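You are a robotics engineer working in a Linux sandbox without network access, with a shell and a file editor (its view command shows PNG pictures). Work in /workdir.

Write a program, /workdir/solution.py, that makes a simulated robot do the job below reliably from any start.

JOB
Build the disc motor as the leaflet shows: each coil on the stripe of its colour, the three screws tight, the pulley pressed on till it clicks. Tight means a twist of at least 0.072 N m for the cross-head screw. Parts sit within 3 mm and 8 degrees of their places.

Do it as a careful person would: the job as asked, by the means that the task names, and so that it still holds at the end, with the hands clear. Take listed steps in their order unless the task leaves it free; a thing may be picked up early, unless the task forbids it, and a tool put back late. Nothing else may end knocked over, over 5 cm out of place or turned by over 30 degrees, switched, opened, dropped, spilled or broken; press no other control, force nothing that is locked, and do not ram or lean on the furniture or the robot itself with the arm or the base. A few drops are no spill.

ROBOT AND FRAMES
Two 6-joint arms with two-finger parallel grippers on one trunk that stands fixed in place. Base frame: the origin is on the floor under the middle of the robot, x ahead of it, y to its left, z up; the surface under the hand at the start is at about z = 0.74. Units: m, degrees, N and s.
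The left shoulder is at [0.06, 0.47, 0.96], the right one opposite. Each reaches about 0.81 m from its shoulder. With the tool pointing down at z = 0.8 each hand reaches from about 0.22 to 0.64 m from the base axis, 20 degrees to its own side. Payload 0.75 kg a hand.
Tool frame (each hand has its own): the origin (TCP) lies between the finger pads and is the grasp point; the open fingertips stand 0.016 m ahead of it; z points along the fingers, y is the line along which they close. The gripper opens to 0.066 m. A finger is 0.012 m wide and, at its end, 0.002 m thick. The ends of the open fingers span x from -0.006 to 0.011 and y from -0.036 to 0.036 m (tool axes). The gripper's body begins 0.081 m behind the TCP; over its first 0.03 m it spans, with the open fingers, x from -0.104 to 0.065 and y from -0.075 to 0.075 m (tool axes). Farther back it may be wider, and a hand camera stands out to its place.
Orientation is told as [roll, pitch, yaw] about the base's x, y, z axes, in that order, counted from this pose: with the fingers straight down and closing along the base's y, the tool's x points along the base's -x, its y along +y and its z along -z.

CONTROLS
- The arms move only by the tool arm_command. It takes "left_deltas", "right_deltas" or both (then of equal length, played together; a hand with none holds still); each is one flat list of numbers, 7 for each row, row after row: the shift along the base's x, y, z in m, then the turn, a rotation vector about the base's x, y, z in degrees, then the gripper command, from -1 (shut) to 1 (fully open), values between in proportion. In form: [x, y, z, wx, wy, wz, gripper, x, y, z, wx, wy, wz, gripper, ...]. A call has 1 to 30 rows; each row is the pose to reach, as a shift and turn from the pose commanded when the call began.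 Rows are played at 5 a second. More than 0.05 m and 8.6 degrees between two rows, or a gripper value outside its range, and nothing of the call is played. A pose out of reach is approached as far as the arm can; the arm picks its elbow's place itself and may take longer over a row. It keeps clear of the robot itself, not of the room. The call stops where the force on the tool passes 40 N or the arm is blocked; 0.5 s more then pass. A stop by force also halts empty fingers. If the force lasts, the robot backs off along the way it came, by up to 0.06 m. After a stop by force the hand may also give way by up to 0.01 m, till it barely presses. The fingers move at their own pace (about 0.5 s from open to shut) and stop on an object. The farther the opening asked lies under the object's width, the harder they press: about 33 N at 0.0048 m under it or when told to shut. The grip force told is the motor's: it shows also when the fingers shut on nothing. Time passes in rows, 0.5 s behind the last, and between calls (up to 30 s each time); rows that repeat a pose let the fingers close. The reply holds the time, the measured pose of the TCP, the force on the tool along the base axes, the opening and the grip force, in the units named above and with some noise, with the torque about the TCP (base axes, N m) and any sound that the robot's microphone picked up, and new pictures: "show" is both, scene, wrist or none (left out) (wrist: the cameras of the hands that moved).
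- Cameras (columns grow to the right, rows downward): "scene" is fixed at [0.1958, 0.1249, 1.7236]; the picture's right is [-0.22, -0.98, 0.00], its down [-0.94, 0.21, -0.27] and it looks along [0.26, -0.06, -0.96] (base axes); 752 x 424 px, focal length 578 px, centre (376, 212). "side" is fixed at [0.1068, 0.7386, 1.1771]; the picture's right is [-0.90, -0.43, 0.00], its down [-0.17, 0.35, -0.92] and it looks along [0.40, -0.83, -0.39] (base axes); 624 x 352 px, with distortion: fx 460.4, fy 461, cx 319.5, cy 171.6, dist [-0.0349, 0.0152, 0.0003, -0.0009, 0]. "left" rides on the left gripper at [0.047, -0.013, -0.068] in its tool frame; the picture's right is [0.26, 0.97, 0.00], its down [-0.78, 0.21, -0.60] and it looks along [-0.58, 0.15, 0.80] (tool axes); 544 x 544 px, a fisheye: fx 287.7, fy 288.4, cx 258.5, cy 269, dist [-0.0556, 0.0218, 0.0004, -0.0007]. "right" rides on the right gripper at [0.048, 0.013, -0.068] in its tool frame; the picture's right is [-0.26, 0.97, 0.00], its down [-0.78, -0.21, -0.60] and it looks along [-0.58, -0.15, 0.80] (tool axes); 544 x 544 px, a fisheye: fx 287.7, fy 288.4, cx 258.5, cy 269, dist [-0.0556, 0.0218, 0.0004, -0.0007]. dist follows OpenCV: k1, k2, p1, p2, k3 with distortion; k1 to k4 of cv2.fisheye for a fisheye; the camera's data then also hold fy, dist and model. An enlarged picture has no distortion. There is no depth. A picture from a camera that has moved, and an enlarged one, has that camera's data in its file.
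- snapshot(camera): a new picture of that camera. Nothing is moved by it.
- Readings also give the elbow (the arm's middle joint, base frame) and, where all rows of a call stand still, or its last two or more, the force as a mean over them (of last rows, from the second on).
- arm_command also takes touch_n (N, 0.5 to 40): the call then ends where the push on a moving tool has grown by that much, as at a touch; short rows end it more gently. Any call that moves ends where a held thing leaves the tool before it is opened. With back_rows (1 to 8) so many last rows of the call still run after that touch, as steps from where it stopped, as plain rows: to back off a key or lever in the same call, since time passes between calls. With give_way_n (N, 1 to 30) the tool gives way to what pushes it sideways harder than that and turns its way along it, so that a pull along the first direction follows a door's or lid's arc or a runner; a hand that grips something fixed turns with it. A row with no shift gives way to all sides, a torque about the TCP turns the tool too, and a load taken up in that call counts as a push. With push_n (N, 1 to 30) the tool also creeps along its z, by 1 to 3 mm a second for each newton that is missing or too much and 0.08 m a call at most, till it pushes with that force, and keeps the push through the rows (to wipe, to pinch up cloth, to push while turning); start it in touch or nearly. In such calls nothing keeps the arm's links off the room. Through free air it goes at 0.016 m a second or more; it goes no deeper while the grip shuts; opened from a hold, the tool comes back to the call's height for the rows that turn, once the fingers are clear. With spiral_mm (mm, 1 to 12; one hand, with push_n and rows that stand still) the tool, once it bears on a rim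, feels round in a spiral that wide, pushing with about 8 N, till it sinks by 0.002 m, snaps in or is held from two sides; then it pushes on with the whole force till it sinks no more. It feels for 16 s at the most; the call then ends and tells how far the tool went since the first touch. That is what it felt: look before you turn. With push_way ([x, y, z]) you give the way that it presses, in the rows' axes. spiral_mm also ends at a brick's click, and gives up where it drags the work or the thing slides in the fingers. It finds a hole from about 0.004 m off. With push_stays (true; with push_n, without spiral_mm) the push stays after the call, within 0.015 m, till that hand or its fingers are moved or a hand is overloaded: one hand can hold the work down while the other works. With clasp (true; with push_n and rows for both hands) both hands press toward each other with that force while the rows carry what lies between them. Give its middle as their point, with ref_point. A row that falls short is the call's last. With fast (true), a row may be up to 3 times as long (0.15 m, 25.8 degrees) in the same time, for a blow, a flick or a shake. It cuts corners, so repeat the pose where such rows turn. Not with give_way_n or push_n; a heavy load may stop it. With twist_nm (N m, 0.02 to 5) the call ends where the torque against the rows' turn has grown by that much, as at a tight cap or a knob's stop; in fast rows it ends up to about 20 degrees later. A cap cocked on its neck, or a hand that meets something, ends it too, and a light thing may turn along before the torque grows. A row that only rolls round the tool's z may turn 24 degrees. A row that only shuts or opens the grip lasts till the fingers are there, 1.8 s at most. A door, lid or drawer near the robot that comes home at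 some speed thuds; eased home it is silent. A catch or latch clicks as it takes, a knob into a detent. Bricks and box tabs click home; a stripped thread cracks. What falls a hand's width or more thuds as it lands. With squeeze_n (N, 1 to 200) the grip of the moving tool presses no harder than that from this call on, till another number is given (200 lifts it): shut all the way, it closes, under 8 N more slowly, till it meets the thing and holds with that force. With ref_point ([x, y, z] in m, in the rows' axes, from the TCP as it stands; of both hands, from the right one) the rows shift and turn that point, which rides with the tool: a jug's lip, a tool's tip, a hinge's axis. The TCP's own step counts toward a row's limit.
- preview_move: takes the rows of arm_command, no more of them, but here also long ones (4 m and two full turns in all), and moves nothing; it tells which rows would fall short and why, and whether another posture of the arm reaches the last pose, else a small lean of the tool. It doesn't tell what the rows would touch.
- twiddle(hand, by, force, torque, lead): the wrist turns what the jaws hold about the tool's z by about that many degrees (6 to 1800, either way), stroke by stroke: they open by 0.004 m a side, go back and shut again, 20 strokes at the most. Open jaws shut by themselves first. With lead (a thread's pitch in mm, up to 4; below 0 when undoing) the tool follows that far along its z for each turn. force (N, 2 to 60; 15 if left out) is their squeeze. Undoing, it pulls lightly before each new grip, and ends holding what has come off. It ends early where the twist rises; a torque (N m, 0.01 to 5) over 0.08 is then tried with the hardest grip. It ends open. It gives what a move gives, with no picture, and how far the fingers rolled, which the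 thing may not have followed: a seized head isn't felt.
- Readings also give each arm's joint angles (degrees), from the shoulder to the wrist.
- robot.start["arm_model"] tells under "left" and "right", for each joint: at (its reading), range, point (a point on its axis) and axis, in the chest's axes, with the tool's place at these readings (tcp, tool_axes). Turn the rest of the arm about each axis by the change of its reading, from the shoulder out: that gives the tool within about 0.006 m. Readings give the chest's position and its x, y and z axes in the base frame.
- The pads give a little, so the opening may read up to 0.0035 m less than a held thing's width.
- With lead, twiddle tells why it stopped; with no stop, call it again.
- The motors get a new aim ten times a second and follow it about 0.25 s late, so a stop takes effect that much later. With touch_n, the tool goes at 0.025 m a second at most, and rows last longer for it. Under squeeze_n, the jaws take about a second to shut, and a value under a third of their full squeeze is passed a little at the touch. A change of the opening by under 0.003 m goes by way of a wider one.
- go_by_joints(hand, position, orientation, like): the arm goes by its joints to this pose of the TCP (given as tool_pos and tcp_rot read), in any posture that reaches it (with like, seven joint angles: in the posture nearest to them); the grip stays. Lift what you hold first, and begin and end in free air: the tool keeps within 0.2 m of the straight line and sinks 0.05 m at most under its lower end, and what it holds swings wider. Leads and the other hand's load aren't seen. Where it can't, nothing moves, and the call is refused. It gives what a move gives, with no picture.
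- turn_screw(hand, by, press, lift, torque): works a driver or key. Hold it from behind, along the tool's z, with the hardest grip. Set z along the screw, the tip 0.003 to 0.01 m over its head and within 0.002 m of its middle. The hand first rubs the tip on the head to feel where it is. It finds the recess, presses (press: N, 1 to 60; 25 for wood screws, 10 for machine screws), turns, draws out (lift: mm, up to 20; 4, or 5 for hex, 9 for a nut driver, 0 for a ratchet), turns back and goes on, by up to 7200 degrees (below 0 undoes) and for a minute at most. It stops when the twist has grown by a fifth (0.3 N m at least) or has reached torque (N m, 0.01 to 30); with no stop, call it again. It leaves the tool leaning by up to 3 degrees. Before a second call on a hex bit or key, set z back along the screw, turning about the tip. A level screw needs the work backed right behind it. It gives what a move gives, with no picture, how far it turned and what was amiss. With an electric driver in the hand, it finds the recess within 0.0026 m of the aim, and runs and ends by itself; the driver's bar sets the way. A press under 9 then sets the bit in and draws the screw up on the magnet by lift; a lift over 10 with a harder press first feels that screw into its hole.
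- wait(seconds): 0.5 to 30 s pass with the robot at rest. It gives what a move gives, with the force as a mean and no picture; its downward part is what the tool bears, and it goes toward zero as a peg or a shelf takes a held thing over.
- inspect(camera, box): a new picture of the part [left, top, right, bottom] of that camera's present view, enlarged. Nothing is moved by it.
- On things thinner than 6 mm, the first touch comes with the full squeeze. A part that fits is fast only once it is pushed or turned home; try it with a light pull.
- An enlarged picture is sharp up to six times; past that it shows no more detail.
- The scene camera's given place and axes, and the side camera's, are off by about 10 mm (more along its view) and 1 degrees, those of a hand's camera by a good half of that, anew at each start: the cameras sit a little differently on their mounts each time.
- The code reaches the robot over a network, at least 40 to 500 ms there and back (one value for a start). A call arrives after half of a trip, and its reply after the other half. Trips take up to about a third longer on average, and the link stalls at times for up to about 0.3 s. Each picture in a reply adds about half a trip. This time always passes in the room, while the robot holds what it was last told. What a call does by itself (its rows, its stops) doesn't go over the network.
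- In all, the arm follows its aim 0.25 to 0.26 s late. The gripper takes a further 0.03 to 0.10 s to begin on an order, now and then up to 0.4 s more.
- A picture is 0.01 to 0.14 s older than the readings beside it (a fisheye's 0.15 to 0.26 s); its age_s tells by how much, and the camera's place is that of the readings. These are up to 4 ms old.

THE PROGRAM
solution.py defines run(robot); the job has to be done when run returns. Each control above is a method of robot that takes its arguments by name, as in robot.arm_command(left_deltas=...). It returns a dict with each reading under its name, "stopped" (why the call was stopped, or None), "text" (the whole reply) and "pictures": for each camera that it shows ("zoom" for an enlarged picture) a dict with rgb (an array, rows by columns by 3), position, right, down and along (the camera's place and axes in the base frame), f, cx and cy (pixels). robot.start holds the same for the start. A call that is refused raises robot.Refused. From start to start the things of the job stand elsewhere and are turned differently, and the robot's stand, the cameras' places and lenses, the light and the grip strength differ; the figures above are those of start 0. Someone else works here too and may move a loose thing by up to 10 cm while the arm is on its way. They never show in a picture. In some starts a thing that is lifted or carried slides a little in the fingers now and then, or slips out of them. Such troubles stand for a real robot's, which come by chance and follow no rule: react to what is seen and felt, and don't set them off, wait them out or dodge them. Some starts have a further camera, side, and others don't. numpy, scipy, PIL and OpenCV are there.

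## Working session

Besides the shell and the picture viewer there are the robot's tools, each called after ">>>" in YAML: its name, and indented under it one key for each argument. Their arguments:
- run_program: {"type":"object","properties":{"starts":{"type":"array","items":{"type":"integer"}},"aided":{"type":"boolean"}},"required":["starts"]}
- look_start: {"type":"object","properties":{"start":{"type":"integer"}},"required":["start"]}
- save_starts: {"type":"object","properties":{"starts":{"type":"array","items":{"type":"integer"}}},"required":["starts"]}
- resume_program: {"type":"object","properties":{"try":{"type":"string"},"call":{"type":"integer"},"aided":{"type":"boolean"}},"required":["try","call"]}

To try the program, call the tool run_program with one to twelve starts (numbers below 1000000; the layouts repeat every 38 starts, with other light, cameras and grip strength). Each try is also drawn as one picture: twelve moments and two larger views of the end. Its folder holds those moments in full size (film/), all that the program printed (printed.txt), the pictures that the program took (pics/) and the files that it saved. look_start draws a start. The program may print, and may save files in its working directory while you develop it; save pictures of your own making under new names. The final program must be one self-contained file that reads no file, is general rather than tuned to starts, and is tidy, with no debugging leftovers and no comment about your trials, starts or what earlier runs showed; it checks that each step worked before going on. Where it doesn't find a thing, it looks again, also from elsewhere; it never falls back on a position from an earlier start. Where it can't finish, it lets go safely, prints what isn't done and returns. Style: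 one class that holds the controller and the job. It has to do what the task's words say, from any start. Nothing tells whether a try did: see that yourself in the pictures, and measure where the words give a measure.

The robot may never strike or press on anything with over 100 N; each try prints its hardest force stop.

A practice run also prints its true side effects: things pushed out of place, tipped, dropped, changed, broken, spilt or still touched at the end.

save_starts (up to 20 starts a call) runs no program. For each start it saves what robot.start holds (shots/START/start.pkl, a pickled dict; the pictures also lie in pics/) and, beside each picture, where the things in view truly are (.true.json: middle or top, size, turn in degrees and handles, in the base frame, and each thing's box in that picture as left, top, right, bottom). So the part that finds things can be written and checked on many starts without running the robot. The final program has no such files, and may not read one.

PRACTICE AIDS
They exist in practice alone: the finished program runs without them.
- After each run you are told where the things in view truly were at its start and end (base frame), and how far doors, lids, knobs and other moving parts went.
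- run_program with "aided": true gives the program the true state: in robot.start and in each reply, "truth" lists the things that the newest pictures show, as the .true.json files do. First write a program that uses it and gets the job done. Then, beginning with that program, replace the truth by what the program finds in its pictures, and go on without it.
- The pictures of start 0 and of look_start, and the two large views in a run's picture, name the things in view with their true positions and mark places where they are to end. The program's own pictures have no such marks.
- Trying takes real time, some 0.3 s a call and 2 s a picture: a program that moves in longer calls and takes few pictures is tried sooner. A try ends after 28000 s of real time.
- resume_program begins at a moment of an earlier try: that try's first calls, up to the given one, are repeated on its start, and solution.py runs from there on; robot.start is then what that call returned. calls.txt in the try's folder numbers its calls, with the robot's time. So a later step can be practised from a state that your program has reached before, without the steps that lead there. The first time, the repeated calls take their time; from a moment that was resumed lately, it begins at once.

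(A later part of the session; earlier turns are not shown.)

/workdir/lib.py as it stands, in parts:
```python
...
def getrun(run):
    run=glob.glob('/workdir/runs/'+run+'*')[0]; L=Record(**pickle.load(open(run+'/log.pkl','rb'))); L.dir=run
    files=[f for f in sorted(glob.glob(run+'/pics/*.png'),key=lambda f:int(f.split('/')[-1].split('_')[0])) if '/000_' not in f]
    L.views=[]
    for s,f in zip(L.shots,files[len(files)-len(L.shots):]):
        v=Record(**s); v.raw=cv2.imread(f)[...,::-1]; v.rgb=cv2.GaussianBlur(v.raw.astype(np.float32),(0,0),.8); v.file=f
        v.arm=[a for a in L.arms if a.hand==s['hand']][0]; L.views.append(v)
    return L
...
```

```bash
cd /workdir && cat src/f_find.py src/m_motion.py src/n_look.py
```

```text
# ---------------------------------------------------------------------------------------------------- finding


def plan_picture(view, x, y, z):
    """What a view shows of a level grid, in shares of the board's grey, and where it shows the grid at all."""
    grid = np.stack(np.broadcast_arrays(x[:, None], y[None], z), -1)
    pixels = project(view, grid)
    return sample(view.rgb, pixels) / view.white, in_frame(view, pixels) & (sample(hidden_pixels(view), pixels) == 0)


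def hidden_pixels(view):
    mask = np.zeros(view.rgb.shape[:2], np.uint8)
    share = np.linspace(0, 1, 6)[:, None, None, None]
    rims = project(view, view.screens * (1 - share) + np.roll(view.screens, -1, 1) * share)
    for rim in rims.transpose(1, 2, 0, 3).reshape(-1, 18, 2):
        cv2.fillPoly(mask, [rim.astype(np.int32)], 255)
    return cv2.dilate(mask, np.ones((5, 5), np.uint8))


def rough_white(view):
    rgb = view.rgb[::4, ::4].reshape(-1, 3)
    return np.percentile(rgb[(rgb.min(1) > 0.55 * rgb.max(1)) & (rgb.max(1) > 60)], 35, axis=0)


def find_base(view):
    """Looks for the star of six stripes, and fits the base there."""
    x, y, k = np.arange(150, 800, 3.0), np.arange(-550, 550, 3.0), np.arange(-30, 31) * 3.0
    rgb, seen = plan_picture(view, x, y, BOARD + 12)
    vivid = seen * np.max([suits(rgb, paint) for paint in (RED, YELLOW, BLUE)], axis=0).astype(np.float32)
    radius, way = np.hypot(k[:, None], k[None]), np.degrees(np.arctan2(k[None], k[:, None]))
    peaks = []
    for yaw in (0, 15, -30, -15):
        stripe = (abs(np.radians(wrap(way - yaw - 30, 60))) * radius < 8) & (radius > 30) & (radius < 72)
        match = cv2.filter2D(vivid, -1, stripe / stripe.sum() - (radius < 90) / (radius < 90).sum())
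        for _ in range(2):
            i, j = np.unravel_index(match.argmax(), match.shape)
            peaks.append((match[i, j], x[i], y[j], yaw))
            cv2.circle(match, (int(j), int(i)), 12, 0, -1)
    guesses = [spun(yaw + more, (x, y, BOARD)) for _, x, y, yaw in sorted(peaks)[-4:] for more in (0, 60)]
    found = best_fit(base_shape(), guesses, [view], firmness(20, 5), (24, 14, 8, 4, 2), 300)
    x0, x1, y0, y1 = BOARD_EDGES
    inside = np.stack(np.broadcast_arrays(np.linspace(x0, x1, 12)[:, None], np.linspace(y0, y1, 24), 0), -1)

    def greenness(at):
        return suits(sample(view.rgb, project(view, apply(at, inside))) / view.white, GREEN).mean()

    found.at = min((found.at @ spun(way) for way in POSTS), key=greenness)
    return found


def board_white(views, base):
    x0, x1, y0, y1 = BOARD_EDGES
    x, y = np.arange(x0 + 10, x1 - 10, 8.0), np.arange(y0 + 10, y1 - 10, 8.0)
    shown = []
    for view in views:
        local = view_with(view, at=inv(base) @ view.at, screens=apply(inv(base), view.screens), white=1)
        rgb, seen = plan_picture(local, x, y, 0.0)
        shown.append(rgb[seen & (np.hypot(x[:, None], y[None]) > 90)])
    return np.median(np.concatenate(shown), axis=0)


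# ---------------------------------------------------------------------------------------------------- the robot


class Setback(Exception):
    pass


class MotorBuilder:
    """Moves the two arms, keeps track of the kit and does the job."""

    def __init__(self, robot):
        self.robot = robot
        self.arms = [make_arm(hand, robot.start) for hand in ("right", "left")]
        self.base = None
        self.stripes = (ANY,) * 6
        self.things = []
        self.fixed = np.zeros((0, 3))
        self.views = []

    # ------------------------------------------------------------------------------------------------ moving

    def call(self, name, **arguments):
        reply = getattr(self.robot, name)(**arguments)
        for arm in self.arms if "right_tool_pos" in reply else ():
            arm.read, arm.gap = read_pose(reply, arm.hand), reply[arm.hand + "_finger_gap"] * 1000
        return reply

    def send(self, arm, aims, openings, **options):
        """Plays rows to these commanded poses, in as many calls as that takes."""
        rows, last = [], arm.aim
        for aim, opening in zip(aims, openings):
            d = offset(aim, last)
            n = int(max(np.linalg.norm(d[:3]) / 47, np.degrees(np.linalg.norm(d[3:])) / 8.3)) + 1
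            rows += [(nudge(last, d * k / n), opening) for k in range(1, n + 1)]
            last = aim
        while True:
            deltas = []
            while rows and len(deltas) < 30 and np.linalg.norm(offset(rows[0][0], arm.aim)[3:]) < 2.9:
                last, opening = rows.pop(0)
                d = offset(last, arm.aim)
                deltas.append([*d[:3] / 1000, *np.degrees(d[3:]), np.clip(2 * opening / OPEN - 1, -1, 1)])
            reply = self.call("arm_command", **{arm.hand + "_deltas": np.ravel(deltas).tolist()}, **options)
            arm.aim, arm.opening = arm.read if reply["stopped"] else last, opening
            if reply["stopped"] or not rows:
                return reply

    def take_over(self, arm):
        """Gives the arm a commanded pose that is known, which the one at the start is not."""
        aim = frames(arm, joints(arm, shifted(arm.read, UP * 10)) + arm.sag)[0]
        self.call("go_by_joints", hand=arm.hand, position=(aim[:3, 3] / 1000).tolist(),
                  orientation=Rotation.from_matrix(aim[:3, :3] @ FINGERS_DOWN).as_euler("xyz", degrees=True).tolist())
        arm.aim, arm.goal = aim, joints(arm, arm.read)

    def play(self, arm, path, opening=None, free=True, **options):
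        """Goes through these joint readings, aiming each joint ahead by its friction. In free air it learns the sag."""
        moved, aims = abs(np.array(path) - arm.goal).max(0) > 1e-9, []
        anchor = joints(arm, arm.read)
        for q in path:
            moves = moved & (abs(q - anchor) > 3e-4)
            arm.way, anchor = np.where(moves, np.sign(q - anchor), arm.way), np.where(moves, q, anchor)
            aims.append(frames(arm, q + arm.sag + PLAY * arm.way)[0])
        openings = np.broadcast_to(arm.opening if opening is None else opening, len(aims))
        reply = self.send(arm, aims, openings, **options)
        arm.goal = joints(arm, arm.read) if reply["stopped"] else path[-1]
        if free:
            arm.sag += 0.5 * moved * np.clip(arm.goal - joints(arm, arm.read), -0.01, 0.01)
        return reply

    def eased(self, arm, path, pace):
        """Rows along a fine path of joint readings: at most pace mm each, and shorter at both ends."""
        path = np.array(path)
        tools = [frames(arm, q)[0] for q in path]
        steps = np.array([offset(b, a) for a, b in zip(tools, tools[1:])])
        run = np.r_[0, np.cumsum(np.maximum(np.linalg.norm(steps[:, :3], axis=1), 300 * np.linalg.norm(steps[:, 3:], axis=1)))]
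        marks = [0.0]
        while marks[-1] < run[-1] or len(marks) < 2:
            left = run[-1] - marks[-1]
            marks.append(marks[-1] + min(pace, pace / 3 + marks[-1], 0.6 * left + pace / 12, left))
        return list(np.array([np.interp(marks[1:], run, column) for column in path.T]).T)

    def line(self, arm, goal, start=None):
        start = tool_of(arm) if start is None else start
        return [joints_for(arm, nudge(start, offset(goal, start) * k / 8)) for k in range(9)]

    def glide(self, arm, goal, pace=12, **options):
        """Moves the tool along a straight line."""
        return self.play(arm, self.eased(arm, self.line(arm, goal), pace), **options)

    def rates(self, arm, point):
        """How a point of the tool's frame shifts with each of the three big joints."""
        tool, points, axes = frames(arm, joints(arm, arm.read))
        return footing(arm, arm.errors)[:3, :3] @ np.cross(axes, apply(tool, point) - points).T[:, :3]

    def step(self, arm, turned, **options):
        """Turns the three big joints by so much from where they read; one that gets none keeps its aim."""
        turned = np.r_[turned, 0, 0, 0]
        return self.play(arm, [np.where(turned != 0, joints(arm, arm.read) + turned, arm.goal)], **options)

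    def settle(self, arm, point, target, aside, heights, tries=7):
        """Brings a point of the tool's frame to within aside of the arc that the shoulder would take it along to the
        target, between two heights over it."""
        for _ in range(tries):
            rates = self.rates(arm, point)
            turned = np.linalg.solve(rates, target - apply(tool_of(arm), point))
            miss, height = rates[:, ::2] @ turned[::2], -rates[2, 1] * turned[1]
            miss -= rates[:, 1] * miss[2] / rates[2, 1]
            now = apply(tool_of(arm), point)[2] - target[2]
            if np.linalg.norm(miss) < aside and heights[0] < now < heights[1]:
                return True
            turned[0] *= abs(turned[0]) * np.linalg.norm(rates[:, 0]) > aside / 2
            turned[2] *= abs(turned[2]) * np.linalg.norm(rates[:2, 2]) > aside / 2
            turned[1] = 0 if heights[0] < height < heights[1] else turned[1] + np.mean(heights) / rates[2, 1]
            self.step(arm, turned)
        return False

    def dip(self, arm, point, target, **options):
        """Lowers a point of the tool's frame to the target's height by the shoulder alone."""
        drop = target[2] - apply(tool_of(arm), point)[2]
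        self.step(arm, [0, drop / self.rates(arm, point)[2, 1], 0], free=False, **options)
        return apply(tool_of(arm), point) - target

    def grip(self, arm, opening, pace=12.0):
        """Opens or shuts the fingers, by at most pace mm a row, with the arm at rest."""
        n = int(abs(opening - arm.gap) / pace) + 1
        openings = list(np.linspace(arm.gap, opening, n + 1)[1:]) + [opening]
        return self.send(arm, [arm.aim] * len(openings), openings)

    def obstacles(self, without=()):
        loose = [apply(t.at, t.kind.dots) for t in self.things if t.at is not None and not any(t is w for w in without)]
        return np.concatenate([self.fixed] + loose)

    def room(self, arm, tool, obstacles, gap=None):
        """The least clearance of the hand, with what it holds, at a pose."""
        load = hull(apply(arm.hold, arm.held.kind.hull.corners)) if arm.held else None
        return min(clearance(self.base, obstacles, tool, arm.gap if gap is None else gap, load))

    def lifted(self, arm, tool, height):
        """The joint readings for a tool raised to a height, and drawn in or out as far as the arm needs for that."""
        tool = shifted(tool, UP * max(0.0, height - tool[2, 3]))
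        inward = unit((arm.shoulder - tool[:3, 3]) * (1, 1, 0))
        options = [joints_for(arm, shifted(tool, inward * d)) for d in (0, 8, 16, 25, 40, 60, -20, -40)]
        return next((q for q in options if freedom(q) > 0), options[0])

    def travel(self, arm, goal, opening=None):
        """Goes to a pose in free air, over whatever stands between."""
        start, obstacles = tool_of(arm), self.obstacles([arm.held])
        gap = arm.gap if opening is None else max(arm.gap, opening)
        ends, best = (joints(arm, arm.read), joints_for(arm, goal)), None
        for height in (0, 810, 840, 870, 900, 940, 990):
            corners = [ends[0], self.lifted(arm, start, height), self.lifted(arm, goal, height), ends[1]]
            legs = [np.linspace(a, b, 2 + int(np.abs(b - a).max() / 0.035)) for a, b in zip(corners, corners[1:])]
            least = min(self.room(arm, true_tool(arm, q), obstacles, gap) for q in legs[1]) if self.base is not None else 99
            if best is None or least > best[0] + 1:
                best = least, np.concatenate(legs)
            if least > 14:
                break
        rows = self.eased(arm, best[1], 38)
        reply = self.play(arm, rows + rows[-1:], opening)
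        if reply["stopped"]:
            raise Setback("the %s arm was stopped on its way: %s" % (arm.hand, reply["stopped"]))

    def park(self, arm):
        """Takes an arm out of the other's way."""
        side = np.sign(arm.shoulder[1])
        goal = pose(tool_axes(0, 0), (400, side * 490, 980))
        if span(tool_of(arm)[:3, 3], goal[:3, 3]) > 50:
            self.travel(arm, goal)

    def take_turn(self, arm):
        self.park(next(other for other in self.arms if other is not arm))

    # ------------------------------------------------------------------------------------------------ looking

    def look(self, arm, point=None, radius=None):
        """A picture from the hand's camera; with a point, one enlarged to that radius around it."""
        if point is None:
            picture = self.call("snapshot", camera=arm.hand)["pictures"][arm.hand]
        else:
            whole = make_view(self.robot.start["pictures"][arm.hand], 1)
            whole.at = tool_of(arm) @ true_camera(arm)
            half = int(np.clip(whole.focal[0] * radius / np.linalg.norm(point - whole.at[:3, 3]), 46, 170))
            u, v = np.clip(project(whole, point), half, whole.size - half).astype(int).tolist()
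            picture = self.call("inspect", camera=arm.hand, box=[u - half, v - half, u + half, v + half])["pictures"]["zoom"]
        view = make_view(picture, arm.white)
        read = shifted(arm.read, view.told[:3, 3] - apply(arm.read, arm.camera[:3, 3]))
        view.arm, view.q, view.gap, view.lens = arm, joints(arm, read), arm.gap, inv(read @ arm.camera) @ view.told
        return register(arm, view)

    def viewpoint(self, arm, point, distance, taste):
        """A pose from which the hand's camera has a point in plain sight, the best by taste(tool, joints)."""
        sight = true_camera(arm)[:3, 3] + unit((-0.22, -0.004 * arm.camera[1, 3], 1)) * distance
        options = []
        for aside, tilt, spin in product((0, -35, 35), range(-10, 70, 10), range(-150, 180, 30)):
            rot = tool_axes(heading(point - arm.shoulder) + aside, tilt, spin)
            tool = pose(rot, point - rot @ sight)
            q = joints_for(arm, tool)
            if freedom(q) > 2:
                options.append((strain(q) / 2 + taste(tool, q), tool))
        obstacles = self.obstacles([arm.held])
        for _, tool in sorted(options, key=lambda option: option[0]):
            if self.room(arm, tool, obstacles, OPEN) > 18:
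                return tool
        return None

    def sight_fingers(self, arm, view):
        found = fit(finger_shape(view.gap), view.tool, [view_with(view, screens=np.zeros((0, 3, 3)))], firmness(8, 1),
                    (3, 1.5, 0.8) if any(s.q is None for s in arm.sightings) else (12, 7, 4, 2, 0.8), 300)
        if found.score > 0.45:
            arm.sightings.append(sighting(view, found, np.eye(4), firmness(0.3, 0.4)))
        return found

    def sight_base(self, arm, view, guess=None):
        """Fits the base and its board in a view, and learns the arm's errors from that."""
        shape = joined(base_shape(self.stripes), board_shape())
        found = fit(base_shape(self.stripes), self.base if guess is None else guess, [view], firmness(15, 4), (18, 9, 4, 2), 300)
        if found.score < 0.4:
            guesses = [nudge(self.base, np.r_[polar(14, way), 0, 0, 0]) for way in range(0, 360, 60)]
            found = best_fit(base_shape(self.stripes), guesses, [view], firmness(15, 4), (18, 9, 4, 2), 300)
        if found.score > 0.4 and found.count > 120:
            found = fit(shape, found.at, [view], firmness(15, 4), (4, 1.5), 900)
            arm.sightings.append(sighting(view, found, self.base, firmness(0.3, 0.15), view.q))
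            calibrate(arm)
        return found

    def find_board(self):
        for x, y, tilt in ((330, 170, 5), (400, 260, 10), (300, 130, 15)):
            views = []
            for arm in self.arms:
                self.travel(arm, pose(tool_axes(0, tilt), (x, y * np.sign(arm.shoulder[1]), 1010)), OPEN)
            for arm in self.arms:
                view = self.look(arm)
                arm.white = view.white = rough_white(view)
                self.sight_fingers(arm, view)
                calibrate(arm)
                views.append(register(arm, view))
            finds = [find_base(view) for view in views]
            best = max(finds, key=lambda found: found.score * min(1, found.count / 250))
            if best.score > 0.4:
                self.base = spun(heading(best.at[:3, 0]), (*best.at[:2, 3], BOARD))
                self.fixed = apply(self.base, dots(joined(base_shape(), fixtures_shape()), 3))
                for view, found in zip(views, finds):
                    near = found.score > 0.4 and span(found.at[:3, 3], best.at[:3, 3]) < 60
                    self.sight_base(view.arm, view, found.at if near else None)
                return views
        raise Setback("the motor's base is nowhere to be seen")

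    def survey(self):
        """Calibrates both arms on the base, and takes pictures of all that lies on and around the board."""
        for arm in self.arms:
            self.take_over(arm)
        self.views = self.find_board()
        for arm in self.arms[::-1]:
            self.take_turn(arm)
            side = np.sign(arm.shoulder[1])
            stops = [((0, 0), 210, -100), ((0, 0), 210, 20), ((0, 0), 210, 110), ((110, 90), 270, None), ((-120, 90), 270, None),
                     ((-120, 280), 270, None), ((110, 280), 270, None)]
            for k, ((x, y), distance, spin) in enumerate(stops):
                def taste(tool, q):
                    steep = angle(tool[:3, 2], -UP) / 25
                    return steep ** 2 + (angle(tool[:3, 0], -X) / 40 if spin is None else (np.degrees(q[5]) - spin) / 25) ** 2
                tool = self.viewpoint(arm, self.base[:3, 3] + (x, side * y, 0), distance, taste)
                if tool is not None:
                    self.travel(arm, tool, (30, 10, OPEN)[min(k, 2)])
                    view = self.look(arm)
                    if k < 3:
                        self.sight_fingers(arm, view)
                    self.sight_base(arm, view)
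                    self.views.append(view)
            own = [register(arm, view) for view in self.views if view.arm is arm]
            arm.white = board_white(own, self.base)
        for view in self.views:
            register(view.arm, view)
```

```bash
cd /workdir && cat src/o_take.py src/p_put.py dev.py x2.py mk.sh lib.py sh.py ed.py
```

```text
    # ------------------------------------------------------------------------------------------------ taking

    def effort(self, arm, tool):
        if tool[2, 2] > -0.4:
            return math.inf
        q = joints_for(arm, tool)
        return strain(q) + (angle(tool[:3, 2], -UP) / 30) ** 2 if freedom(q) > 3 else math.inf

    def crowding(self, tool, gap, obstacles):
        """What it costs that the hand comes near to things at a pose and on its way there."""
        near = np.min([clearance(self.base, obstacles, tool @ pose(None, -UP * back), gap) for back in (0, 15)], axis=0)
        if near[0] < 0.5 or near[1] < 3:
            return math.inf
        return (max(0, 3.5 - near[0]) / 1.5) ** 2 + (max(0, 12 - near[1]) / 4) ** 2

    def plan(self, thing, seats, arms=None):
        """The best way to take a thing up and set it on one of the seats, if there is any."""
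        kind, obstacles, options = thing.kind, self.obstacles([thing]), []
        for arm, grip, pitch in product(arms or self.arms, kind.grips, range(-kind.pitches, kind.pitches + 1, 5)):
            ends = []
            for places in ([thing.at], seats):
                tools = [place @ spun(way) @ holding(grip, pitch) for place in places for way in turns(kind)]
                costs = [(self.effort(arm, tool), k) for k, tool in enumerate(tools)]
                ends.append([(cost, tools[k], places[k // len(turns(kind))]) for cost, k in sorted(costs) if cost < 40])
            if all(ends):
                extra = (pitch / 40) ** 2 + grip.cost
                options.append((extra + ends[0][0][0] / 2 + ends[1][0][0], extra, arm, grip, ends))
        best = Record(cost=math.inf)
        for least, extra, arm, grip, ends in sorted(options, key=lambda option: option[0]):
            if least >= best.cost:
                break
            take = min(((cost / 2 + self.crowding(tool, grip.width + play, obstacles) + (14 - play) / 8, tool, play)
                        for cost, tool, _ in ends[0][:8] for play in (14, 8)), key=lambda option: option[0])
            put = min(((cost + self.crowding(shifted(tool, UP * 3), grip.width + 5, obstacles), tool, seat)
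                       for cost, tool, seat in ends[1][:8]), key=lambda option: option[0])
            if extra + take[0] + put[0] < best.cost:
                best = Record(cost=extra + take[0] + put[0], arm=arm, grip=grip, tool=take[1], opening=grip.width + take[2],
                              put=put[1], seat=put[2])
        return best

    def measure(self, thing, views, searches=(4, 2, 1)):
        """Fits a thing near the pose in which it is believed to be, and stands it upright where it nearly is."""
        shape = thing.kind.shape
        found = fit(shape, thing.at, views, firmness(4, 6), searches, 300)
        if angle(found.at[:3, 2], UP) < 5:
            upright = pose(swing(found.at[:3, 2], UP) @ found.at[:3, :3], found.at[:3, 3])
            again = fit(shape, upright, views, firmness(2, (0.3, 0.3, 10)), searches[-1:], 300, shifted(upright, UP * (thing.at[2, 3] - upright[2, 3])))
            if again.score > found.score - 0.04:
                return again
        return found

    def take(self, thing, plan):
        """Picks a thing up as planned; false if it isn't where it was, or doesn't come along."""
        arm, kind = plan.arm, thing.kind
        back = pose(None, -UP * (plan.grip.depth + kind.top - plan.grip.at[2, 3] + 22))
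        self.take_turn(arm)
        self.travel(arm, plan.tool @ back, OPEN)
        view = self.look(arm, thing.at[:3, 3], kind.radius + 16)
        found = self.measure(thing, [view])
        self.note('take', kind.name, arm.hand, found.score, found.count, offset(found.at, thing.at) * DEG)
        if found.score < 0.35:
            return False
        tool = lined_up(kind, found.at, thing.at) @ inv(thing.at) @ plan.tool
        thing.at, point = found.at, TIP - UP * plan.grip.depth
        self.glide(arm, shifted(tool, UP * 0.5), opening=plan.opening)
        self.settle(arm, point, apply(tool, point), 1.0, (-1.6, 1.2))
        self.note(' at grip', (apply(tool_of(arm), point) - apply(tool, point)), offset(tool_of(arm), tool)[3:] * 57.3)
        self.grip(arm, plan.grip.width + 3)
        self.grip(arm, 0, 5)
        arm.held, arm.hold = thing, inv(tool_of(arm)) @ thing.at
        arm.hold[:3, 3] -= Y * apply(arm.hold, plan.grip.at[:3, 3] * (kind is PLATE, 0, 1))[1] * (kind is not PLATE)
        arm.width = arm.gap
        self.glide(arm, shifted(tool_of(arm), UP * 30))
        self.note(' gap', arm.width, arm.gap, plan.grip.width)
        if abs(arm.gap - plan.grip.width + 1) > 3.5:
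            arm.held = None
            return False
        return True

    # ------------------------------------------------------------------------------------------------ fitting

    def covered(self, view, without=None):
        """The view with the parts that are already in, and the one in the hand, among what hides things in it."""
        arm = view.arm
        faces = [apply(t.at, t.kind.shape.faces) for t in self.things if t.done and t is not without]
        if arm.held and arm.held is not without:
            faces.append(apply(view.tool @ arm.hold, arm.held.kind.shape.faces))
        return view_with(view, screens=np.concatenate([view.screens] + faces))

    def sight_hold(self, arm):
        """Measures how the hand holds its part."""
        kind = arm.held.kind
        view = self.look(arm, apply(tool_of(arm), arm.hold[:3, 3]), kind.radius + 6)
        pivot = pose(None, TIP - UP * 3)
        guesses = [view.tool @ pivot @ pose(turn(Y, pitch), UP * slid) @ inv(pivot) @ arm.hold
                   for pitch, slid in ((0, 0), (4, 1.5), (-4, 1.5), (4, -1.5), (-4, -1.5), (12, 0), (-12, 0))]
        found = best_fit(kind.shape, guesses, [view], firmness((2, 0.7, 2), (2, 4, 2), view.tool[:3, :3]), (3, 1.6, 0.9), 400)
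        self.note(' hold', found.score, found.count, offset(inv(view.tool) @ found.at, arm.hold) * DEG)
        if found.score > 0.3:
            arm.hold = inv(view.tool) @ found.at
        return found

    def sight_work(self, arm):
        """Where the base is, as this hand sees it from where it stands."""
        view = self.covered(self.look(arm))
        found = fit(joined(base_shape(self.stripes), fixtures_shape()), self.base, [view], firmness(3, 0.7), (5, 2.5, 1.2), 900)
        self.note(' work', found.score, found.count, offset(found.at, self.base) * DEG)
        return found.at

    def enter(self, arm, seat, entry):
        """One try at getting the held part into the mouth of its seat, which lies entry higher."""
        point = apply(arm.hold, UP * arm.held.kind.foot)
        mouth = apply(seat, UP * (arm.held.kind.foot + entry))
        goal = shifted(seat, UP * (entry + 4)) @ inv(arm.hold)
        if angle(goal[:3, 2], tool_of(arm)[:3, 2]) > 1.2 or angle(goal[:3, 0], tool_of(arm)[:3, 0]) > 1.5 or np.linalg.norm(
                goal[:3, 3] - tool_of(arm)[:3, 3]) > 6:
            self.glide(arm, goal)
        ok = self.settle(arm, point, mouth - UP * 0.5, 0.55, (2, 7))
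        self.note(' over', ok, apply(tool_of(arm), point) - mouth, offset(tool_of(arm), goal)[3:] * 57.3)
        depth = min(entry - 1, 2.5)
        for more in (1.5, 4):
            miss = self.dip(arm, point, mouth - UP * (depth + more)) - UP * (depth + more)
            self.note('   dip', miss, np.array(self.reply[arm.hand + '_wrist_force']))
            if miss[2] < -depth:
                return True
        self.glide(arm, shifted(tool_of(arm), UP * 7))
        return False

    def lower(self, arm, seat, until):
        """Takes the held part down till it is so high over its seat or goes no further; gives its height then."""
        point, foot = apply(arm.hold, UP * arm.held.kind.foot), apply(seat, UP * arm.held.kind.foot)
        height = aim = apply(tool_of(arm), point)[2] - foot[2]
        while height > until and height - aim < 5:
            aim = max(min(aim, height) - 4, aim - 6)
            turned = np.linalg.solve(self.rates(arm, point), foot + UP * max(aim, height - 4) - apply(tool_of(arm), point))
            self.step(arm, turned + (0, min(0, aim - height + 4) / self.rates(arm, point)[2, 1], 0), free=False)
            height = apply(tool_of(arm), point)[2] - foot[2]
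            self.note('   low', float(aim), apply(tool_of(arm), point) - foot, np.array(self.reply[arm.hand + '_wrist_force']))
        return height

    def insert(self, arm, plan, entry, until=2.0, host=None):
        thing = arm.held
        kind, local = thing.kind, inv(self.base) @ plan.seat
        seat = lined_up(kind, plan.seat, plan.put @ arm.hold)
        self.travel(arm, shifted(seat, UP * (entry + 14)) @ inv(arm.hold))
        for attempt in range(6):
            self.sight_hold(arm)
            seat = lined_up(kind, (host or self.sight_work)(arm) @ local, tool_of(arm) @ arm.hold)
            if self.enter(arm, seat, entry):
                break
        self.lower(arm, seat, until)
        self.grip(arm, arm.gap + 7, 4)
        arm.held = None
        self.glide(arm, tool_of(arm) @ pose(None, -UP * 35))
        self.grip(arm, OPEN, 40)
        thing.at, thing.done = seat, True
        view = self.look(arm, seat[:3, 3], kind.radius + 16)
        found = fit(kind.shape, seat, [self.covered(view, thing)], firmness(3, 5), (4, 2, 1), 300)
        thing.at = found.at
        self.note(' after', found.score, found.count, offset(found.at, seat) * DEG)


import pickle, time, traceback, sys, copy
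np.set_printoptions(precision=2, suppress=True, linewidth=170)
DEG = np.array([1, 1, 1, 57.296, 57.296, 57.296])


class Dev(MotorBuilder):
    def __init__(self, robot):
        self.n, self.notes, self.shots, self.calls, self.t = 0, open('notes.txt', 'w'), [], [], 0
        self.pic0 = {k: v for k, v in robot.start.get('pictures', {}).items()}
        if RESUME:
            self.robot = robot
            vars(self).update(pickle.load(open(RESUME, 'rb')))
            robot.start['pictures'] = pickle.load(open(RESUME.rsplit('/', 1)[0] + '/pic0.pkl', 'rb'))
            self.pic0 = robot.start['pictures']; self.shots = []; self.calls = []
            for t in self.things: t.kind = next(k for k in [*COILS.values(), BEARING, SLEEVE, PULLEY, SCREW, ROTOR, PLATE] if k.name == t.kind.name)
        else:
            MotorBuilder.__init__(self, robot)
        pickle.dump(self.pic0, open('pic0.pkl', 'wb'))

    def note(self, *a):
        print('%d t%.0f' % (self.n, self.t), *[round(x, 2) if isinstance(x, float) else x for x in a], file=self.notes, flush=True)

    def call(self, name, **k):
        r = MotorBuilder.call(self, name, **k)
        self.n += 1; self.t = r.get('time_s', self.t); self.reply = {a: b for a, b in r.items() if a != 'pictures'}
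        self.calls.append((self.n, name, k, self.reply, [a.aim for a in self.arms]))
        if r.get('stopped') or 'sound' in r or 'heard' in r.get('text', ''):
            self.note('STOP/SOUND', name, r.get('stopped'), [l for l in r['text'].split('\n') if 'sound' in l or 'heard' in l])
        return r

    def look(self, arm, *a, **k):
        v = MotorBuilder.look(self, arm, *a, **k)
        v.n = self.n; self.shots.append(v); return v

    def checkpoint(self, tag):
        state = {k: v for k, v in vars(self).items() if k not in ('robot', 'notes', 'shots', 'calls', 'pic0', 'views')}
        state['views'] = []
        pickle.dump(state, open('state_%d.pkl' % self.n, 'wb')); self.note('CHECKPOINT', tag)

    def dump(self):
        shots = [{**{k: x for k, x in vars(v).items() if k not in ('rgb', 'arm')}, 'hand': v.arm.hand} for v in self.shots]
        pickle.dump(dict(shots=shots, calls=self.calls, base=self.base, arms=self.arms, things=self.things, stripes=self.stripes), open('log.pkl', 'wb'))


def run(robot):
    d = Dev(robot); t0, c0 = time.time(), time.process_time()
    try:
        experiment(d)
    except Exception:
        traceback.print_exc()
    d.dump(); print('real %.0f cpu %.0f' % (time.time() - t0, time.process_time() - c0))



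def truth_things(d, truth):
    """Dev only: things from the truth, relative to the base."""
    T = truth
    b = [np.array(t['centre']) * 1000 - (41, -190, 0) for t in T if 'plate' in t['name']] + [np.array(t['centre']) * 1000 + (30, 0, 0) for t in T if 'board' in t['name']]
    b = np.r_[b[0][:2], 749]; out = []
    for t in T:
        kind = next((k for key, k in (('red coil', COILS[RED]), ('yellow coil', COILS[YELLOW]), ('blue coil', COILS[BLUE]), ('bearing', BEARING), ('sleeve', SLEEVE),
                     ('pulley', PULLEY), ('head screw', SCREW), ('rotor', ROTOR), ('plate', PLATE)) if key in t['name']), None)
        if kind is None: continue
        c = np.array(t['centre']) * 1000 - b
        if kind is PLATE: at = spun(0, (25, -190, 14))
        elif kind is ROTOR: at = spun(0, c + (0, 0, -11))
        else: at = spun(t['yaw'], c)
        thing = Record(kind=kind, at=d.base @ at, done=False, tilt=t['tilt'])
        if kind is not PLATE:
            tilts = [(t['tilt'], w) for w in range(0, 360, 30)] if t['tilt'] else [(0, 0)]
            yaws = range(0, 180, 30) if kind.period else (0, 15, 30) if kind is ROTOR else (0,)
            views = sorted([v for v in d.views if in_frame(v, project(v, thing.at[:3, 3]), 20) and unhidden(v.screens, v.at[:3, 3], thing.at[None, :3, 3])[0]], key=lambda v: np.linalg.norm(v.at[:3, 3] - thing.at[:3, 3]))[:3]
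            f = best_fit(kind.shape, [pose(turn(polar(1, w), a) @ turn(UP, y), thing.at[:3, 3]) for a, w in tilts for y in yaws], views, firmness(1, 10 if t['tilt'] else (.5, .5, 30)), (5, 4, 3), 100)
            thing.at = f.at
        out.append(thing); d.note('thing', kind.name, (inv(d.base) @ thing.at)[:3, 3].round(), thing.at[:3, 2], t['tilt'])
    return out
def do(d, thing, seats, entry, *a):
    c0=time.process_time()
    plan = d.plan(thing, [d.base @ s for s in seats])
    if plan.cost == math.inf: d.note('NO PLAN', thing.kind.name); return
    d.note('PLAN', thing.kind.name, plan.arm.hand, plan.cost, 'tilts', angle(plan.tool[:3,2],-UP), angle(plan.put[:3,2],-UP), np.degrees(joints_for(plan.arm,plan.tool)).round(), np.degrees(joints_for(plan.arm,plan.put)).round(), plan.opening, time.process_time()-c0)
    if d.take(thing, plan): d.insert(plan.arm, plan, entry, *a)
    d.checkpoint(thing.kind.name)

def experiment(d):
    d.survey()
    d.things = truth_things(d, pickle.load(open('/workdir/v/truth0.pkl','rb')))
    d.stripes=(BLUE,RED,YELLOW)*2
    d.checkpoint('survey')
    of=lambda k:[t for t in d.things if t.kind.name==k.name and not t.done]
    do(d, of(BEARING)[0], [spun(0,(0,0,11.5))], 5)
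    for way,paint in [(30,BLUE),(210,BLUE),(330,YELLOW)]:
        do(d, min(of(COILS[paint]),key=lambda t:abs(t.at[1,3]+50)), [spun(way+90,polar(38,way,21.3))], 18.3, 6)
    rotor=of(ROTOR)[0]
    do(d, rotor, [spun(0,(0,0,38))], 9, 0)
#!/bin/bash
# mk.sh experiment.py [resume state]  |  mk.sh final
cd /workdir
if [ "$1" = final ]; then cat src/[a-z]_*.py > solution.py; else
{ cat src/[a-y]_*.py; if [ -n "$2" ]; then echo "RESUME='/workdir/runs/$2'"; else echo "RESUME=None"; fi; cat dev.py $1; } > solution.py; fi
python3 -c "import ast;ast.parse(open('solution.py').read())"
import os
os.environ.setdefault('OMP_NUM_THREADS','1'); os.environ.setdefault('OPENBLAS_NUM_THREADS','1')
import glob,json,pickle,sys,time
_s=''.join(open(_f).read() for _f in sorted(glob.glob('/workdir/src/[a-y]_*.py'))); open('/workdir/v/all.py','w').write(_s); exec(compile(_s,'/workdir/v/all.py','exec'))
np.set_printoptions(precision=2,suppress=True,linewidth=170)
def load(path,white=(100,105,108)):
    path=path[:-4] if path.endswith('.png') else path
    c=json.load(open(path+'.json')); c['rgb']=cv2.imread(path+'.png')[...,::-1]
    v=make_view(c,np.array(white,float)); v.raw=c['rgb']; return v
def draw(v,shape,at,img=None,sc=1,gamma=1):
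    if img is None: img=cv2.resize(((getattr(v,'raw',v.rgb)[...,::-1]/255.)**gamma*255).astype('u1'),None,fx=sc,fy=sc,interpolation=cv2.INTER_CUBIC)
    t=trace(shape,at,v,3,1500)
    if t:
      for p,s in zip(t.pixels,pulls(t,at,1.)[0].max(1)):
        cv2.circle(img,tuple((((p+.5)*sc-.5)*16).astype(int)),10,(0,255,0) if s>0.3 else (255,0,255),-1,cv2.LINE_AA,4)
    return img
def crop(v,shape,at,size=300,half=None,gamma=.7,centre=None):
    p=project(v,apply(at,shape.ends[:,0])); c=(p.max(0)+p.min(0))/2 if centre is None else project(v,centre); h=half or max(20,(p.max(0)-p.min(0)).max()*.7)
    sc=size/2/h; M=np.array([[sc,0,size/2-c[0]*sc],[0,sc,size/2-c[1]*sc]])
    img=cv2.warpAffine(((getattr(v,'raw',v.rgb)[...,::-1]/255.)**gamma*255).astype('u1'),M,(size,size),flags=cv2.INTER_CUBIC)
    t=trace(shape,at,v,3,500)
    if t:
      for q,s in zip(t.pixels,pulls(t,at,1.)[0].max(1)):
        cv2.circle(img,tuple(((M@np.r_[q,1])*16).astype(int)),9,(0,255,0) if s>0.3 else (255,0,255),-1,cv2.LINE_AA,4)
    return img
def tile(ims,cols,path='/workdir/v/a.png',labels=None):
    ims=[i.copy() for i in ims]
    for i,l in zip(ims,labels or []): cv2.putText(i,str(l),(3,14),0,.45,(0,255,255),1,cv2.LINE_AA)
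    ims+=[np.zeros_like(ims[0])]*(-len(ims)%cols)
    cv2.imwrite(path,np.vstack([np.hstack(ims[i:i+cols]) for i in range(0,len(ims),cols)]))
DEG=np.array([1,1,1,57.296,57.296,57.296])
def bundle(build,p,fixed,groups,searches=(8,5,3,3),firm=firmness(20,10),wd=0.3):
    """groups: list of [views, pose]; fits the dimensions p"""
    names=[k for k in p if k not in fixed]; p=dict(p); n=len(names); poses=[g[1] for g in groups]
    for srch in searches:
        s=build(p); poses=[fit(s,a,g[0],firm,(srch,),600,g[1]).at for a,g in zip(poses,groups)]
        D=[(build({**p,k:p[k]+0.01}).ends-s.ends)/0.01 for k in names]
        N=n+6*len(groups); x=np.zeros(N); T=[]
        for i,(g,a) in enumerate(zip(groups,poses)):
            for v in g[0]:
                t=trace(s,a,v,srch,600)
                if not t: continue
                S=slopes(t,a); J=np.zeros((len(S),N)); J[:,n+6*i:n+6*i+6]=S
                for j,d in enumerate(D): J[:,j]=(((d[t.edge,0]*(1-t.share[:,None])+d[t.edge,1]*t.share[:,None])@a[:3,:3].T)*S[:,:3]).sum(1)
                T.append((t,J))
        for sp in np.geomspace(srch/2,0.8,8):
            H=np.zeros((N,N)); H[:n,:n]=np.eye(n)*wd; H[n:,n:]=np.kron(np.eye(len(groups)),firm); g=-H@x
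            for t,J in T:
                m=t.found-(J@x)[:,None]; pu=t.strength*np.exp(-.5*(m/sp)**2); to=pu.sum(1); W=J.T/(to+.15)/sp**2
                H+=W*to@J; g+=W@(pu*m).sum(1)
            x+=np.linalg.solve(H,g)
        for j,k in enumerate(names): p[k]+=x[j]
        poses=[nudge(a,x[n+6*i:n+6*i+6]) for i,a in enumerate(poses)]
    sd=np.sqrt(np.diag(np.linalg.inv(H)))
    print(' '.join(f'{k}={p[k]:.2f}({sd[j]:.2f})' for j,k in enumerate(names)))
    return p,poses

def getrun(run):
    run=glob.glob('/workdir/runs/'+run+'*')[0]; L=Record(**pickle.load(open(run+'/log.pkl','rb'))); L.dir=run
    files=[f for f in sorted(glob.glob(run+'/pics/*.png'),key=lambda f:int(f.split('/')[-1].split('_')[0])) if '/000_' not in f]
    L.views=[]
    for s,f in zip(L.shots,files[len(files)-len(L.shots):]):
        v=Record(**s); v.raw=cv2.imread(f)[...,::-1]; v.rgb=cv2.GaussianBlur(v.raw.astype(np.float32),(0,0),.8); v.file=f
        v.arm=[a for a in L.arms if a.hand==s['hand']][0]; L.views.append(v)
    return L
def truth(start):
    T=[]
    for f in sorted(glob.glob(f'/workdir/shots/{start}/pics/*.true.json')):
        J=json.load(open(f))
        for t in (J if isinstance(J,list) else J.get('things',[])):
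            if not any(t['name']==u['name'] and t['centre']==u['centre'] for u in T): T.append(t)
    return T
def base_of(start):
    T=truth(start)
    for key,d in (('board',(-30,0)),('plate',(41,-190)),('screwdriver',(-115,-239))):
        for t in T:
            if key in t['name']: return np.array([t['centre'][0]*1000-d[0],t['centre'][1]*1000-d[1],749])
def plot(series,size=(330,260),title=''):
    im=np.full((size[1],size[0],3),255,'u1'); A=np.concatenate([np.c_[x,y] for x,y in series]); lo,hi=A.min(0),A.max(0); hi=np.maximum(hi,lo+1e-6)
    f=lambda p:((p-lo)/(hi-lo)*(size[0]-50,-(size[1]-45))+(40,size[1]-20))
    for (x,y),c in zip(series,[(200,0,0),(0,0,200),(0,140,0),(0,140,200),(140,0,140),(0,0,0)]*9):
        P=f(np.c_[x,y]).astype(np.int32); cv2.polylines(im,[P],False,c,1,cv2.LINE_AA); [cv2.circle(im,tuple(map(int,p)),2,c,-1) for p in P]
    for t,p in (('%.2f'%lo[0],(35,size[1]-4)),('%.2f'%hi[0],(size[0]-45,size[1]-4)),('%.2f'%lo[1],(0,size[1]-20)),('%.2f'%hi[1],(0,30)),(title,(60,14))): cv2.putText(im,t,p,0,.4,(0,0,0),1,cv2.LINE_AA)
    return im
exec(open('/workdir/lib.py').read())
L=getrun(sys.argv[1]); ks=[int(a) for a in sys.argv[4:]] or range(len(L.views)); w=int(sys.argv[3])
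V=[v for v in L.views if v.n in ks] if sys.argv[4:] else L.views
tile([cv2.resize(((v.raw[...,::-1]/255.)**.75*255).astype('u1'),(w,w),interpolation=cv2.INTER_AREA) for v in V],int(sys.argv[2]),labels=[v.n for v in V])
def sub(path,old,new):
    path='/workdir/'+path; s=open(path).read(); assert old in s,(path,old); open(path,'w').write(s.replace(old,new))
def between(path,a,b,new):
    path='/workdir/'+path; s=open(path).read(); i=s.index(a); j=s.index(b,i) if b else len(s); open(path,'w').write(s[:i]+new+s[j:])
```

```bash
cd /workdir && cat runs/016_start0/notes.txt | cut -c1-170 | head -150; python3 - <<'E'
exec(open('/workdir/lib.py').read())
L=getrun('016_start0'); print([v.n for v in L.views])
E
ls start0/pics runs v | head -100
```

```text
36 t65 thing red coil [ 70. 382.   1.] [0. 0. 1.] 0
36 t65 thing yellow coil [ 12. 214.  10.] [ 0. -0.  1.] 0
36 t65 thing blue coil [ -89. -152.   10.] [0. 0. 1.] 0
36 t65 thing red coil [120. 105.   6.] [ 0.44 -0.01  0.9 ] 27
36 t65 thing yellow coil [119. -37.   6.] [ 0.47 -0.    0.88] 29
36 t65 thing blue coil [-169.  143.    9.] [ 0.   -0.01  1.  ] 0
36 t65 thing bearing [-65. 115.  12.] [0. 0. 1.] 0
36 t65 thing bearing [-125.  115.   13.] [ 0.01 -0.    1.  ] 0
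36 t65 thing rotor [-105.  272.   31.] [-0.   -0.01  1.  ] 0
36 t65 thing sleeve [ 25. 299.   1.] [ 0.02 -1.   -0.07] 90
36 t65 thing plate [  25. -190.   14.] [0. 0. 1.] 0
36 t65 thing screw [ -64. -255.    9.] [-0.01  0.01  1.  ] 0
36 t65 thing screw [-160. -141.    9.] [-0.02  0.01  1.  ] 0
36 t65 thing screw [-189. -174.   -1.] [0.01 0.01 1.  ] 0
36 t65 thing pulley [ 27. 116.   9.] [-0.01 -0.    1.  ] 0
36 t65 CHECKPOINT survey
36 t65 PLAN bearing right 3.92 tilts 14.72 15.0 [ 57. -19.  37.  -6.  57.  28.] [ 45. -31.  60.  -4.  45.  19.] 44 1.85
38 t73 take bearing right 0.76 460 [ 0.24  0.34  0.68  0.33 -0.21  1.75]
39 t75  at grip [-0.39 -0.17 -0.87] [-0.05  0.36  0.24]
42 t80  gap 28.8 28.8 30
44 t83  hold 0.79 563 [-0.75 -0.01 -0.16 -0.1  -0.12  0.22]
45 t83  work 0.71 733 [ 0.33  0.16 -0.14 -0.03 -0.03 -0.09]
47 t86  over True [1.86 1.02 5.85] [ 0.02 -0.51  0.14]
48 t86    dip [1.79 0.18 0.77] [-4.5 -3.7  4.1]
49 t87    dip [2.48 0.6  0.67] [-10.8 -10.    7.7]
51 t88  hold 0.78 564 [ 0.06 -0.1  -0.05  0.09  0.07  0.04]
52 t88  work 0.7 734 [ 0.17  0.22  0.41  0.   -0.05 -0.04]
60 t95  over False [ 0.07 -0.92  3.61] [ 0.1  -0.25 -0.21]
61 t96    dip [ 0.39 -0.59 -0.76] [-10.2  -9.2   2.5]
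62 t97    dip [ 0.61  0.2  -1.26] [-12.3 -11.2   7.6]
64 t98  hold 0.8 569 [-0.03 -0.01 -0.04  0.01 -0.02 -0.01]
65 t98  work 0.71 722 [ 0.34  0.51  0.4  -0.01 -0.09 -0.07]
73 t105  over False [ 1.68 -0.81  1.85] [0.2  0.05 0.04]
74 t106    dip [-0.39 -0.94 -1.02] [1.8 2.3 5.7]
75 t107    dip [-0.32 -0.96 -1.21] [-11.5 -10.5   9.3]
77 t108  hold 0.8 566 [0.05 0.03 0.04 0.01 0.02 0.12]
78 t108  work 0.7 673 [ 0.35  0.26  0.29 -0.04 -0.06 -0.06]
79 t109  over True [1.72 1.5  5.75] [ 0.    0.27 -0.26]
80 t110    dip [ 0.67  0.42 -0.64] [-8.6 -8.4  8.1]
81 t110    dip [ 0.69  0.51 -0.83] [-10.2  -9.4   8.1]
83 t112  hold 0.8 564 [ 0.04  0.08  0.02  0.06 -0.4   0.21]
84 t112  work 0.71 689 [ 0.13  0.54  0.25 -0.01 -0.03 -0.05]
91 t118  over False [ 0.29 -0.94  2.96] [-0.47  0.92  0.01]
92 t118    dip [-0.89 -2.06  0.08] [-5.2 -5.4  9.4]
93 t119    dip [-0.95 -1.84 -0.13] [ 0.2 -0.1  8.4]
95 t120  hold 0.78 565 [-0.03 -0.04 -0.11  0.02  0.29 -0.07]
96 t120  work 0.71 689 [ 0.04  0.66  0.35 -0.01 -0.09 -0.03]
102 t126  over True [1.66 1.36 4.73] [ 0.24 -0.48  0.14]
103 t126    dip [ 0.87  0.35 -0.76] [-5.9 -5.3  5.8]
104 t127    dip [ 0.92  0.46 -0.95] [-11.6 -11.2   9.4]
106 t129    low 5.89 [-1.28  0.24  4.87] [2.6 1.6 3.9]
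107 t130    low 0.87 [0.68 0.54 4.25] [-11.7  -9.8   6.5]
108 t131    low -3.13 [0.78 0.64 4.15] [-3.2 -3.6 11. ]
112 t135  after 0.74 464 [ 0.17  0.04  0.32 -0.06  0.1  -0.25]
112 t135 CHECKPOINT bearing
112 t135 PLAN blue coil right 4.28 tilts 20.33 20.0 [ 60. -25.  51.  20.  50. -58.] [ 48. -20.  37. -18.  61.  67.] 41.9 0.28
114 t140 take blue coil right 0.75 291 [ 0.04  0.34  0.89 -0.03  0.07  0.24]
115 t142  at grip [-0.21  0.21 -0.28] [ 0.17 -0.12 -0.7 ]
118 t147  gap 25.9 25.9 27.9
120 t154  hold 0.67 365 [-2.05 -0.19  0.4  -0.83 -0.58 -4.38]
121 t154  work 0.75 995 [ 0.77 -0.24  0.03 -0.01  0.17 -0.1 ]
129 t162  over False [2.63 1.66 7.97] [ 0.56 -0.2  -0.36]
130 t162    dip [ 0.19  0.11 -1.16] [1.4 2.4 3.4]
131 t163    dip [-0.48 -0.24 -3.24] [-11.9 -14.2   2.7]
132 t164    low 11.06 [ 0.06 -0.   13.22] [-15.3 -15.7   1.9]
133 t165    low 7.06 [0.07 0.78 8.83] [-14.1 -15.    4.5]
134 t166    low 3.06 [0.48 0.92 8.32] [-4.3 -4.2  7.9]
138 t170  after 0.73 286 [0.53 1.2  1.44 0.03 0.13 0.66]
138 t170 CHECKPOINT blue coil
138 t170 PLAN blue coil right 0.43 tilts 5.21 5.0 [ 35. -46.  90.   5.  49.  30.] [ 47. -28.  52.  -4.  66. -70.] 37.8 0.25
140 t174 take blue coil right 0.79 287 [ 0.63  0.68 -0.27 -0.03 -0.16 -0.19]
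142 t176  at grip [ 0.48 -0.04  0.5 ] [ 0.08 -0.24 -0.16]
145 t182  gap 23.1 23.1 23.8
147 t188  hold 0.81 355 [ 0.18  0.04 -0.42 -0.26 -0.14  0.08]
148 t188  work 0.72 704 [ 0.76 -0.37  0.13  0.19  0.15  0.25]
150 t191  over True [1.05 1.08 3.51] [ 0.23 -0.06  0.16]
151 t192    dip [ 0.65  0.91 -1.45] [-12.2 -11.9   4.8]
152 t192    dip [ 0.04  0.69 -6.28] [-9.7 -9.3  2.4]
153 t193    low 8.02 [-0.19  0.72  7.23] [-11.2 -10.7   1.5]
154 t194    low 3.23 [-0.01  0.88  4.16] [-7.3 -6.2  3.6]
158 t198  after 0.6 277 [-0.08  1.22 -0.96  5.15 -1.96  0.54]
158 t198 CHECKPOINT blue coil
158 t198 NO PLAN yellow coil
158 t198 PLAN rotor left 4.9 tilts 34.77 35.0 [-27. -41.  73. -27.  84. 138.] [-53. -23.  39.   6.  42. -14.] 21.6 0.29
161 t210 take rotor left 0.64 403 [ 0.18 -0.14  0.13 -0.31  0.47  0.01]
164 t213  at grip [-0.06 -0.7   0.48] [-0.12 -0.07 -0.08]
167 t227  gap 8.7 8.7 7.6
169 t237  hold 0.74 521 [-1.19  0.42  8.1  -0.36 -3.94  0.24]
170 t237  work 0.62 499 [ 0.83  0.04 -0.1  -0.1  -0.04  0.25]
175 t242  over True [ 1.07 -1.28  5.57] [-0.06 -0.06 -0.2 ]
176 t243    dip [ 1.9  -2.36  0.5 ] [ 2.5 -3.7  4.8]
177 t244    dip [ 1.41 -1.82  0.47] [-12.2  16.5   3.5]
179 t245  hold 0.74 520 [-1.43  0.25  0.53 -0.13 -1.76  0.21]
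180 t245  work 0.63 495 [ 0.57 -0.65  0.15 -0.15 -0.04  0.17]
186 t250  over True [ 0.41 -0.8   4.  ] [-0.53 -1.04 -0.06]
187 t251    dip [ 0.37 -0.91  0.38] [-2.8  3.8  0.5]
188 t252    dip [ 1.17 -1.16  0.22] [-9.8 12.6  1.6]
190 t253  hold 0.72 526 [-0.35 -0.13  0.15  0.13 -0.47 -0.14]
191 t253  work 0.65 498 [ 0.89 -0.16 -0.18 -0.15  0.01  0.22]
199 t260  over False [ 3.56 -5.03 11.64] [-0.8  -0.62 -0.1 ]
200 t261    dip [ 2.25 -2.75  0.79] [-9.4 11.4  2.5]
201 t262    dip [ 1.05 -1.57  0.42] [ 1.1 -0.2  0.6]
203 t263  hold 0.73 523 [-0.55  0.02  0.03  0.   -0.62  0.03]
204 t263  work 0.64 511 [ 1.17 -0.31  0.21 -0.15 -0.01  0.24]
211 t269  over False [-0.01 -1.18  3.9 ] [-0.28 -0.31  0.05]
212 t270    dip [ 1.49 -0.47  0.63] [-3.3  3.4  1.9]
213 t271    dip [1.9  0.04 0.11] [-10.9  14.7  -1.5]
215 t272  hold 0.73 523 [ 0.01 -0.03 -0.07 -0.03  0.08  0.02]
216 t272  work 0.65 500 [ 1.06  0.03 -0.1  -0.11  0.01  0.29]
224 t279  over False [-1.26  2.05  1.25] [0.26 0.33 0.36]
225 t280    dip [ 0.65 -1.33  2.71] [-10.7  12.9   0.1]
226 t281    dip [-0.45  0.42 -7.58] [-15.8  18.7   1.1]
227 t282    low -2.58 [ 2.55 -2.96  1.49] [-15.6  19.9   2.5]
228 t282    low -6.58 [ 3.25 -3.7   1.42] [ 2.  -1.9  6.8]
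232 t287  after 0.76 399 [-0.01  0.35  0.26 -0.01 -0.33  0.05]
232 t287 CHECKPOINT rotor
[5, 6, 9, 11, 13, 15, 17, 19, 21, 24, 26, 28, 30, 32, 34, 36, 38, 44, 45, 51, 52, 64, 65, 77, 78, 83, 84, 95, 96, 112, 114, 120, 121, 138, 140, 147, 148, 158, 161, 169, 170, 179, 180, 190, 191, 203, 204, 215, 216, 232]
runs:
002_start0
004_start0
005_start0
006_start3
006_start4
006_start5
006_start9
007_start3
007_start9
008_start3
008_start9
009_start3
010_start0
010_start22
010_start5
011_start0
012_start0
013_start0
013_start5
014_start0
014_start5
015_start0
016_start0

start0/pics:
000_left.json
000_left.png
000_right.json
000_right.png
000_scene.json
000_scene.png
000_side.json
000_side.png

v:
a.png
all.py
an2.txt
b.png
c.png
d.png
truth0.pkl
```

View /workdir/start0/pics/000_side.png

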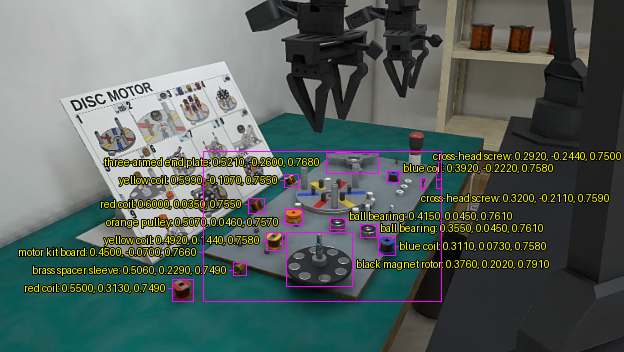

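```bash
cd /workdir && python3 sh.py 016_start0 4 400 38 44 45 112 120 121 138 158 161 169 170 232
```

```text
(no output)
```

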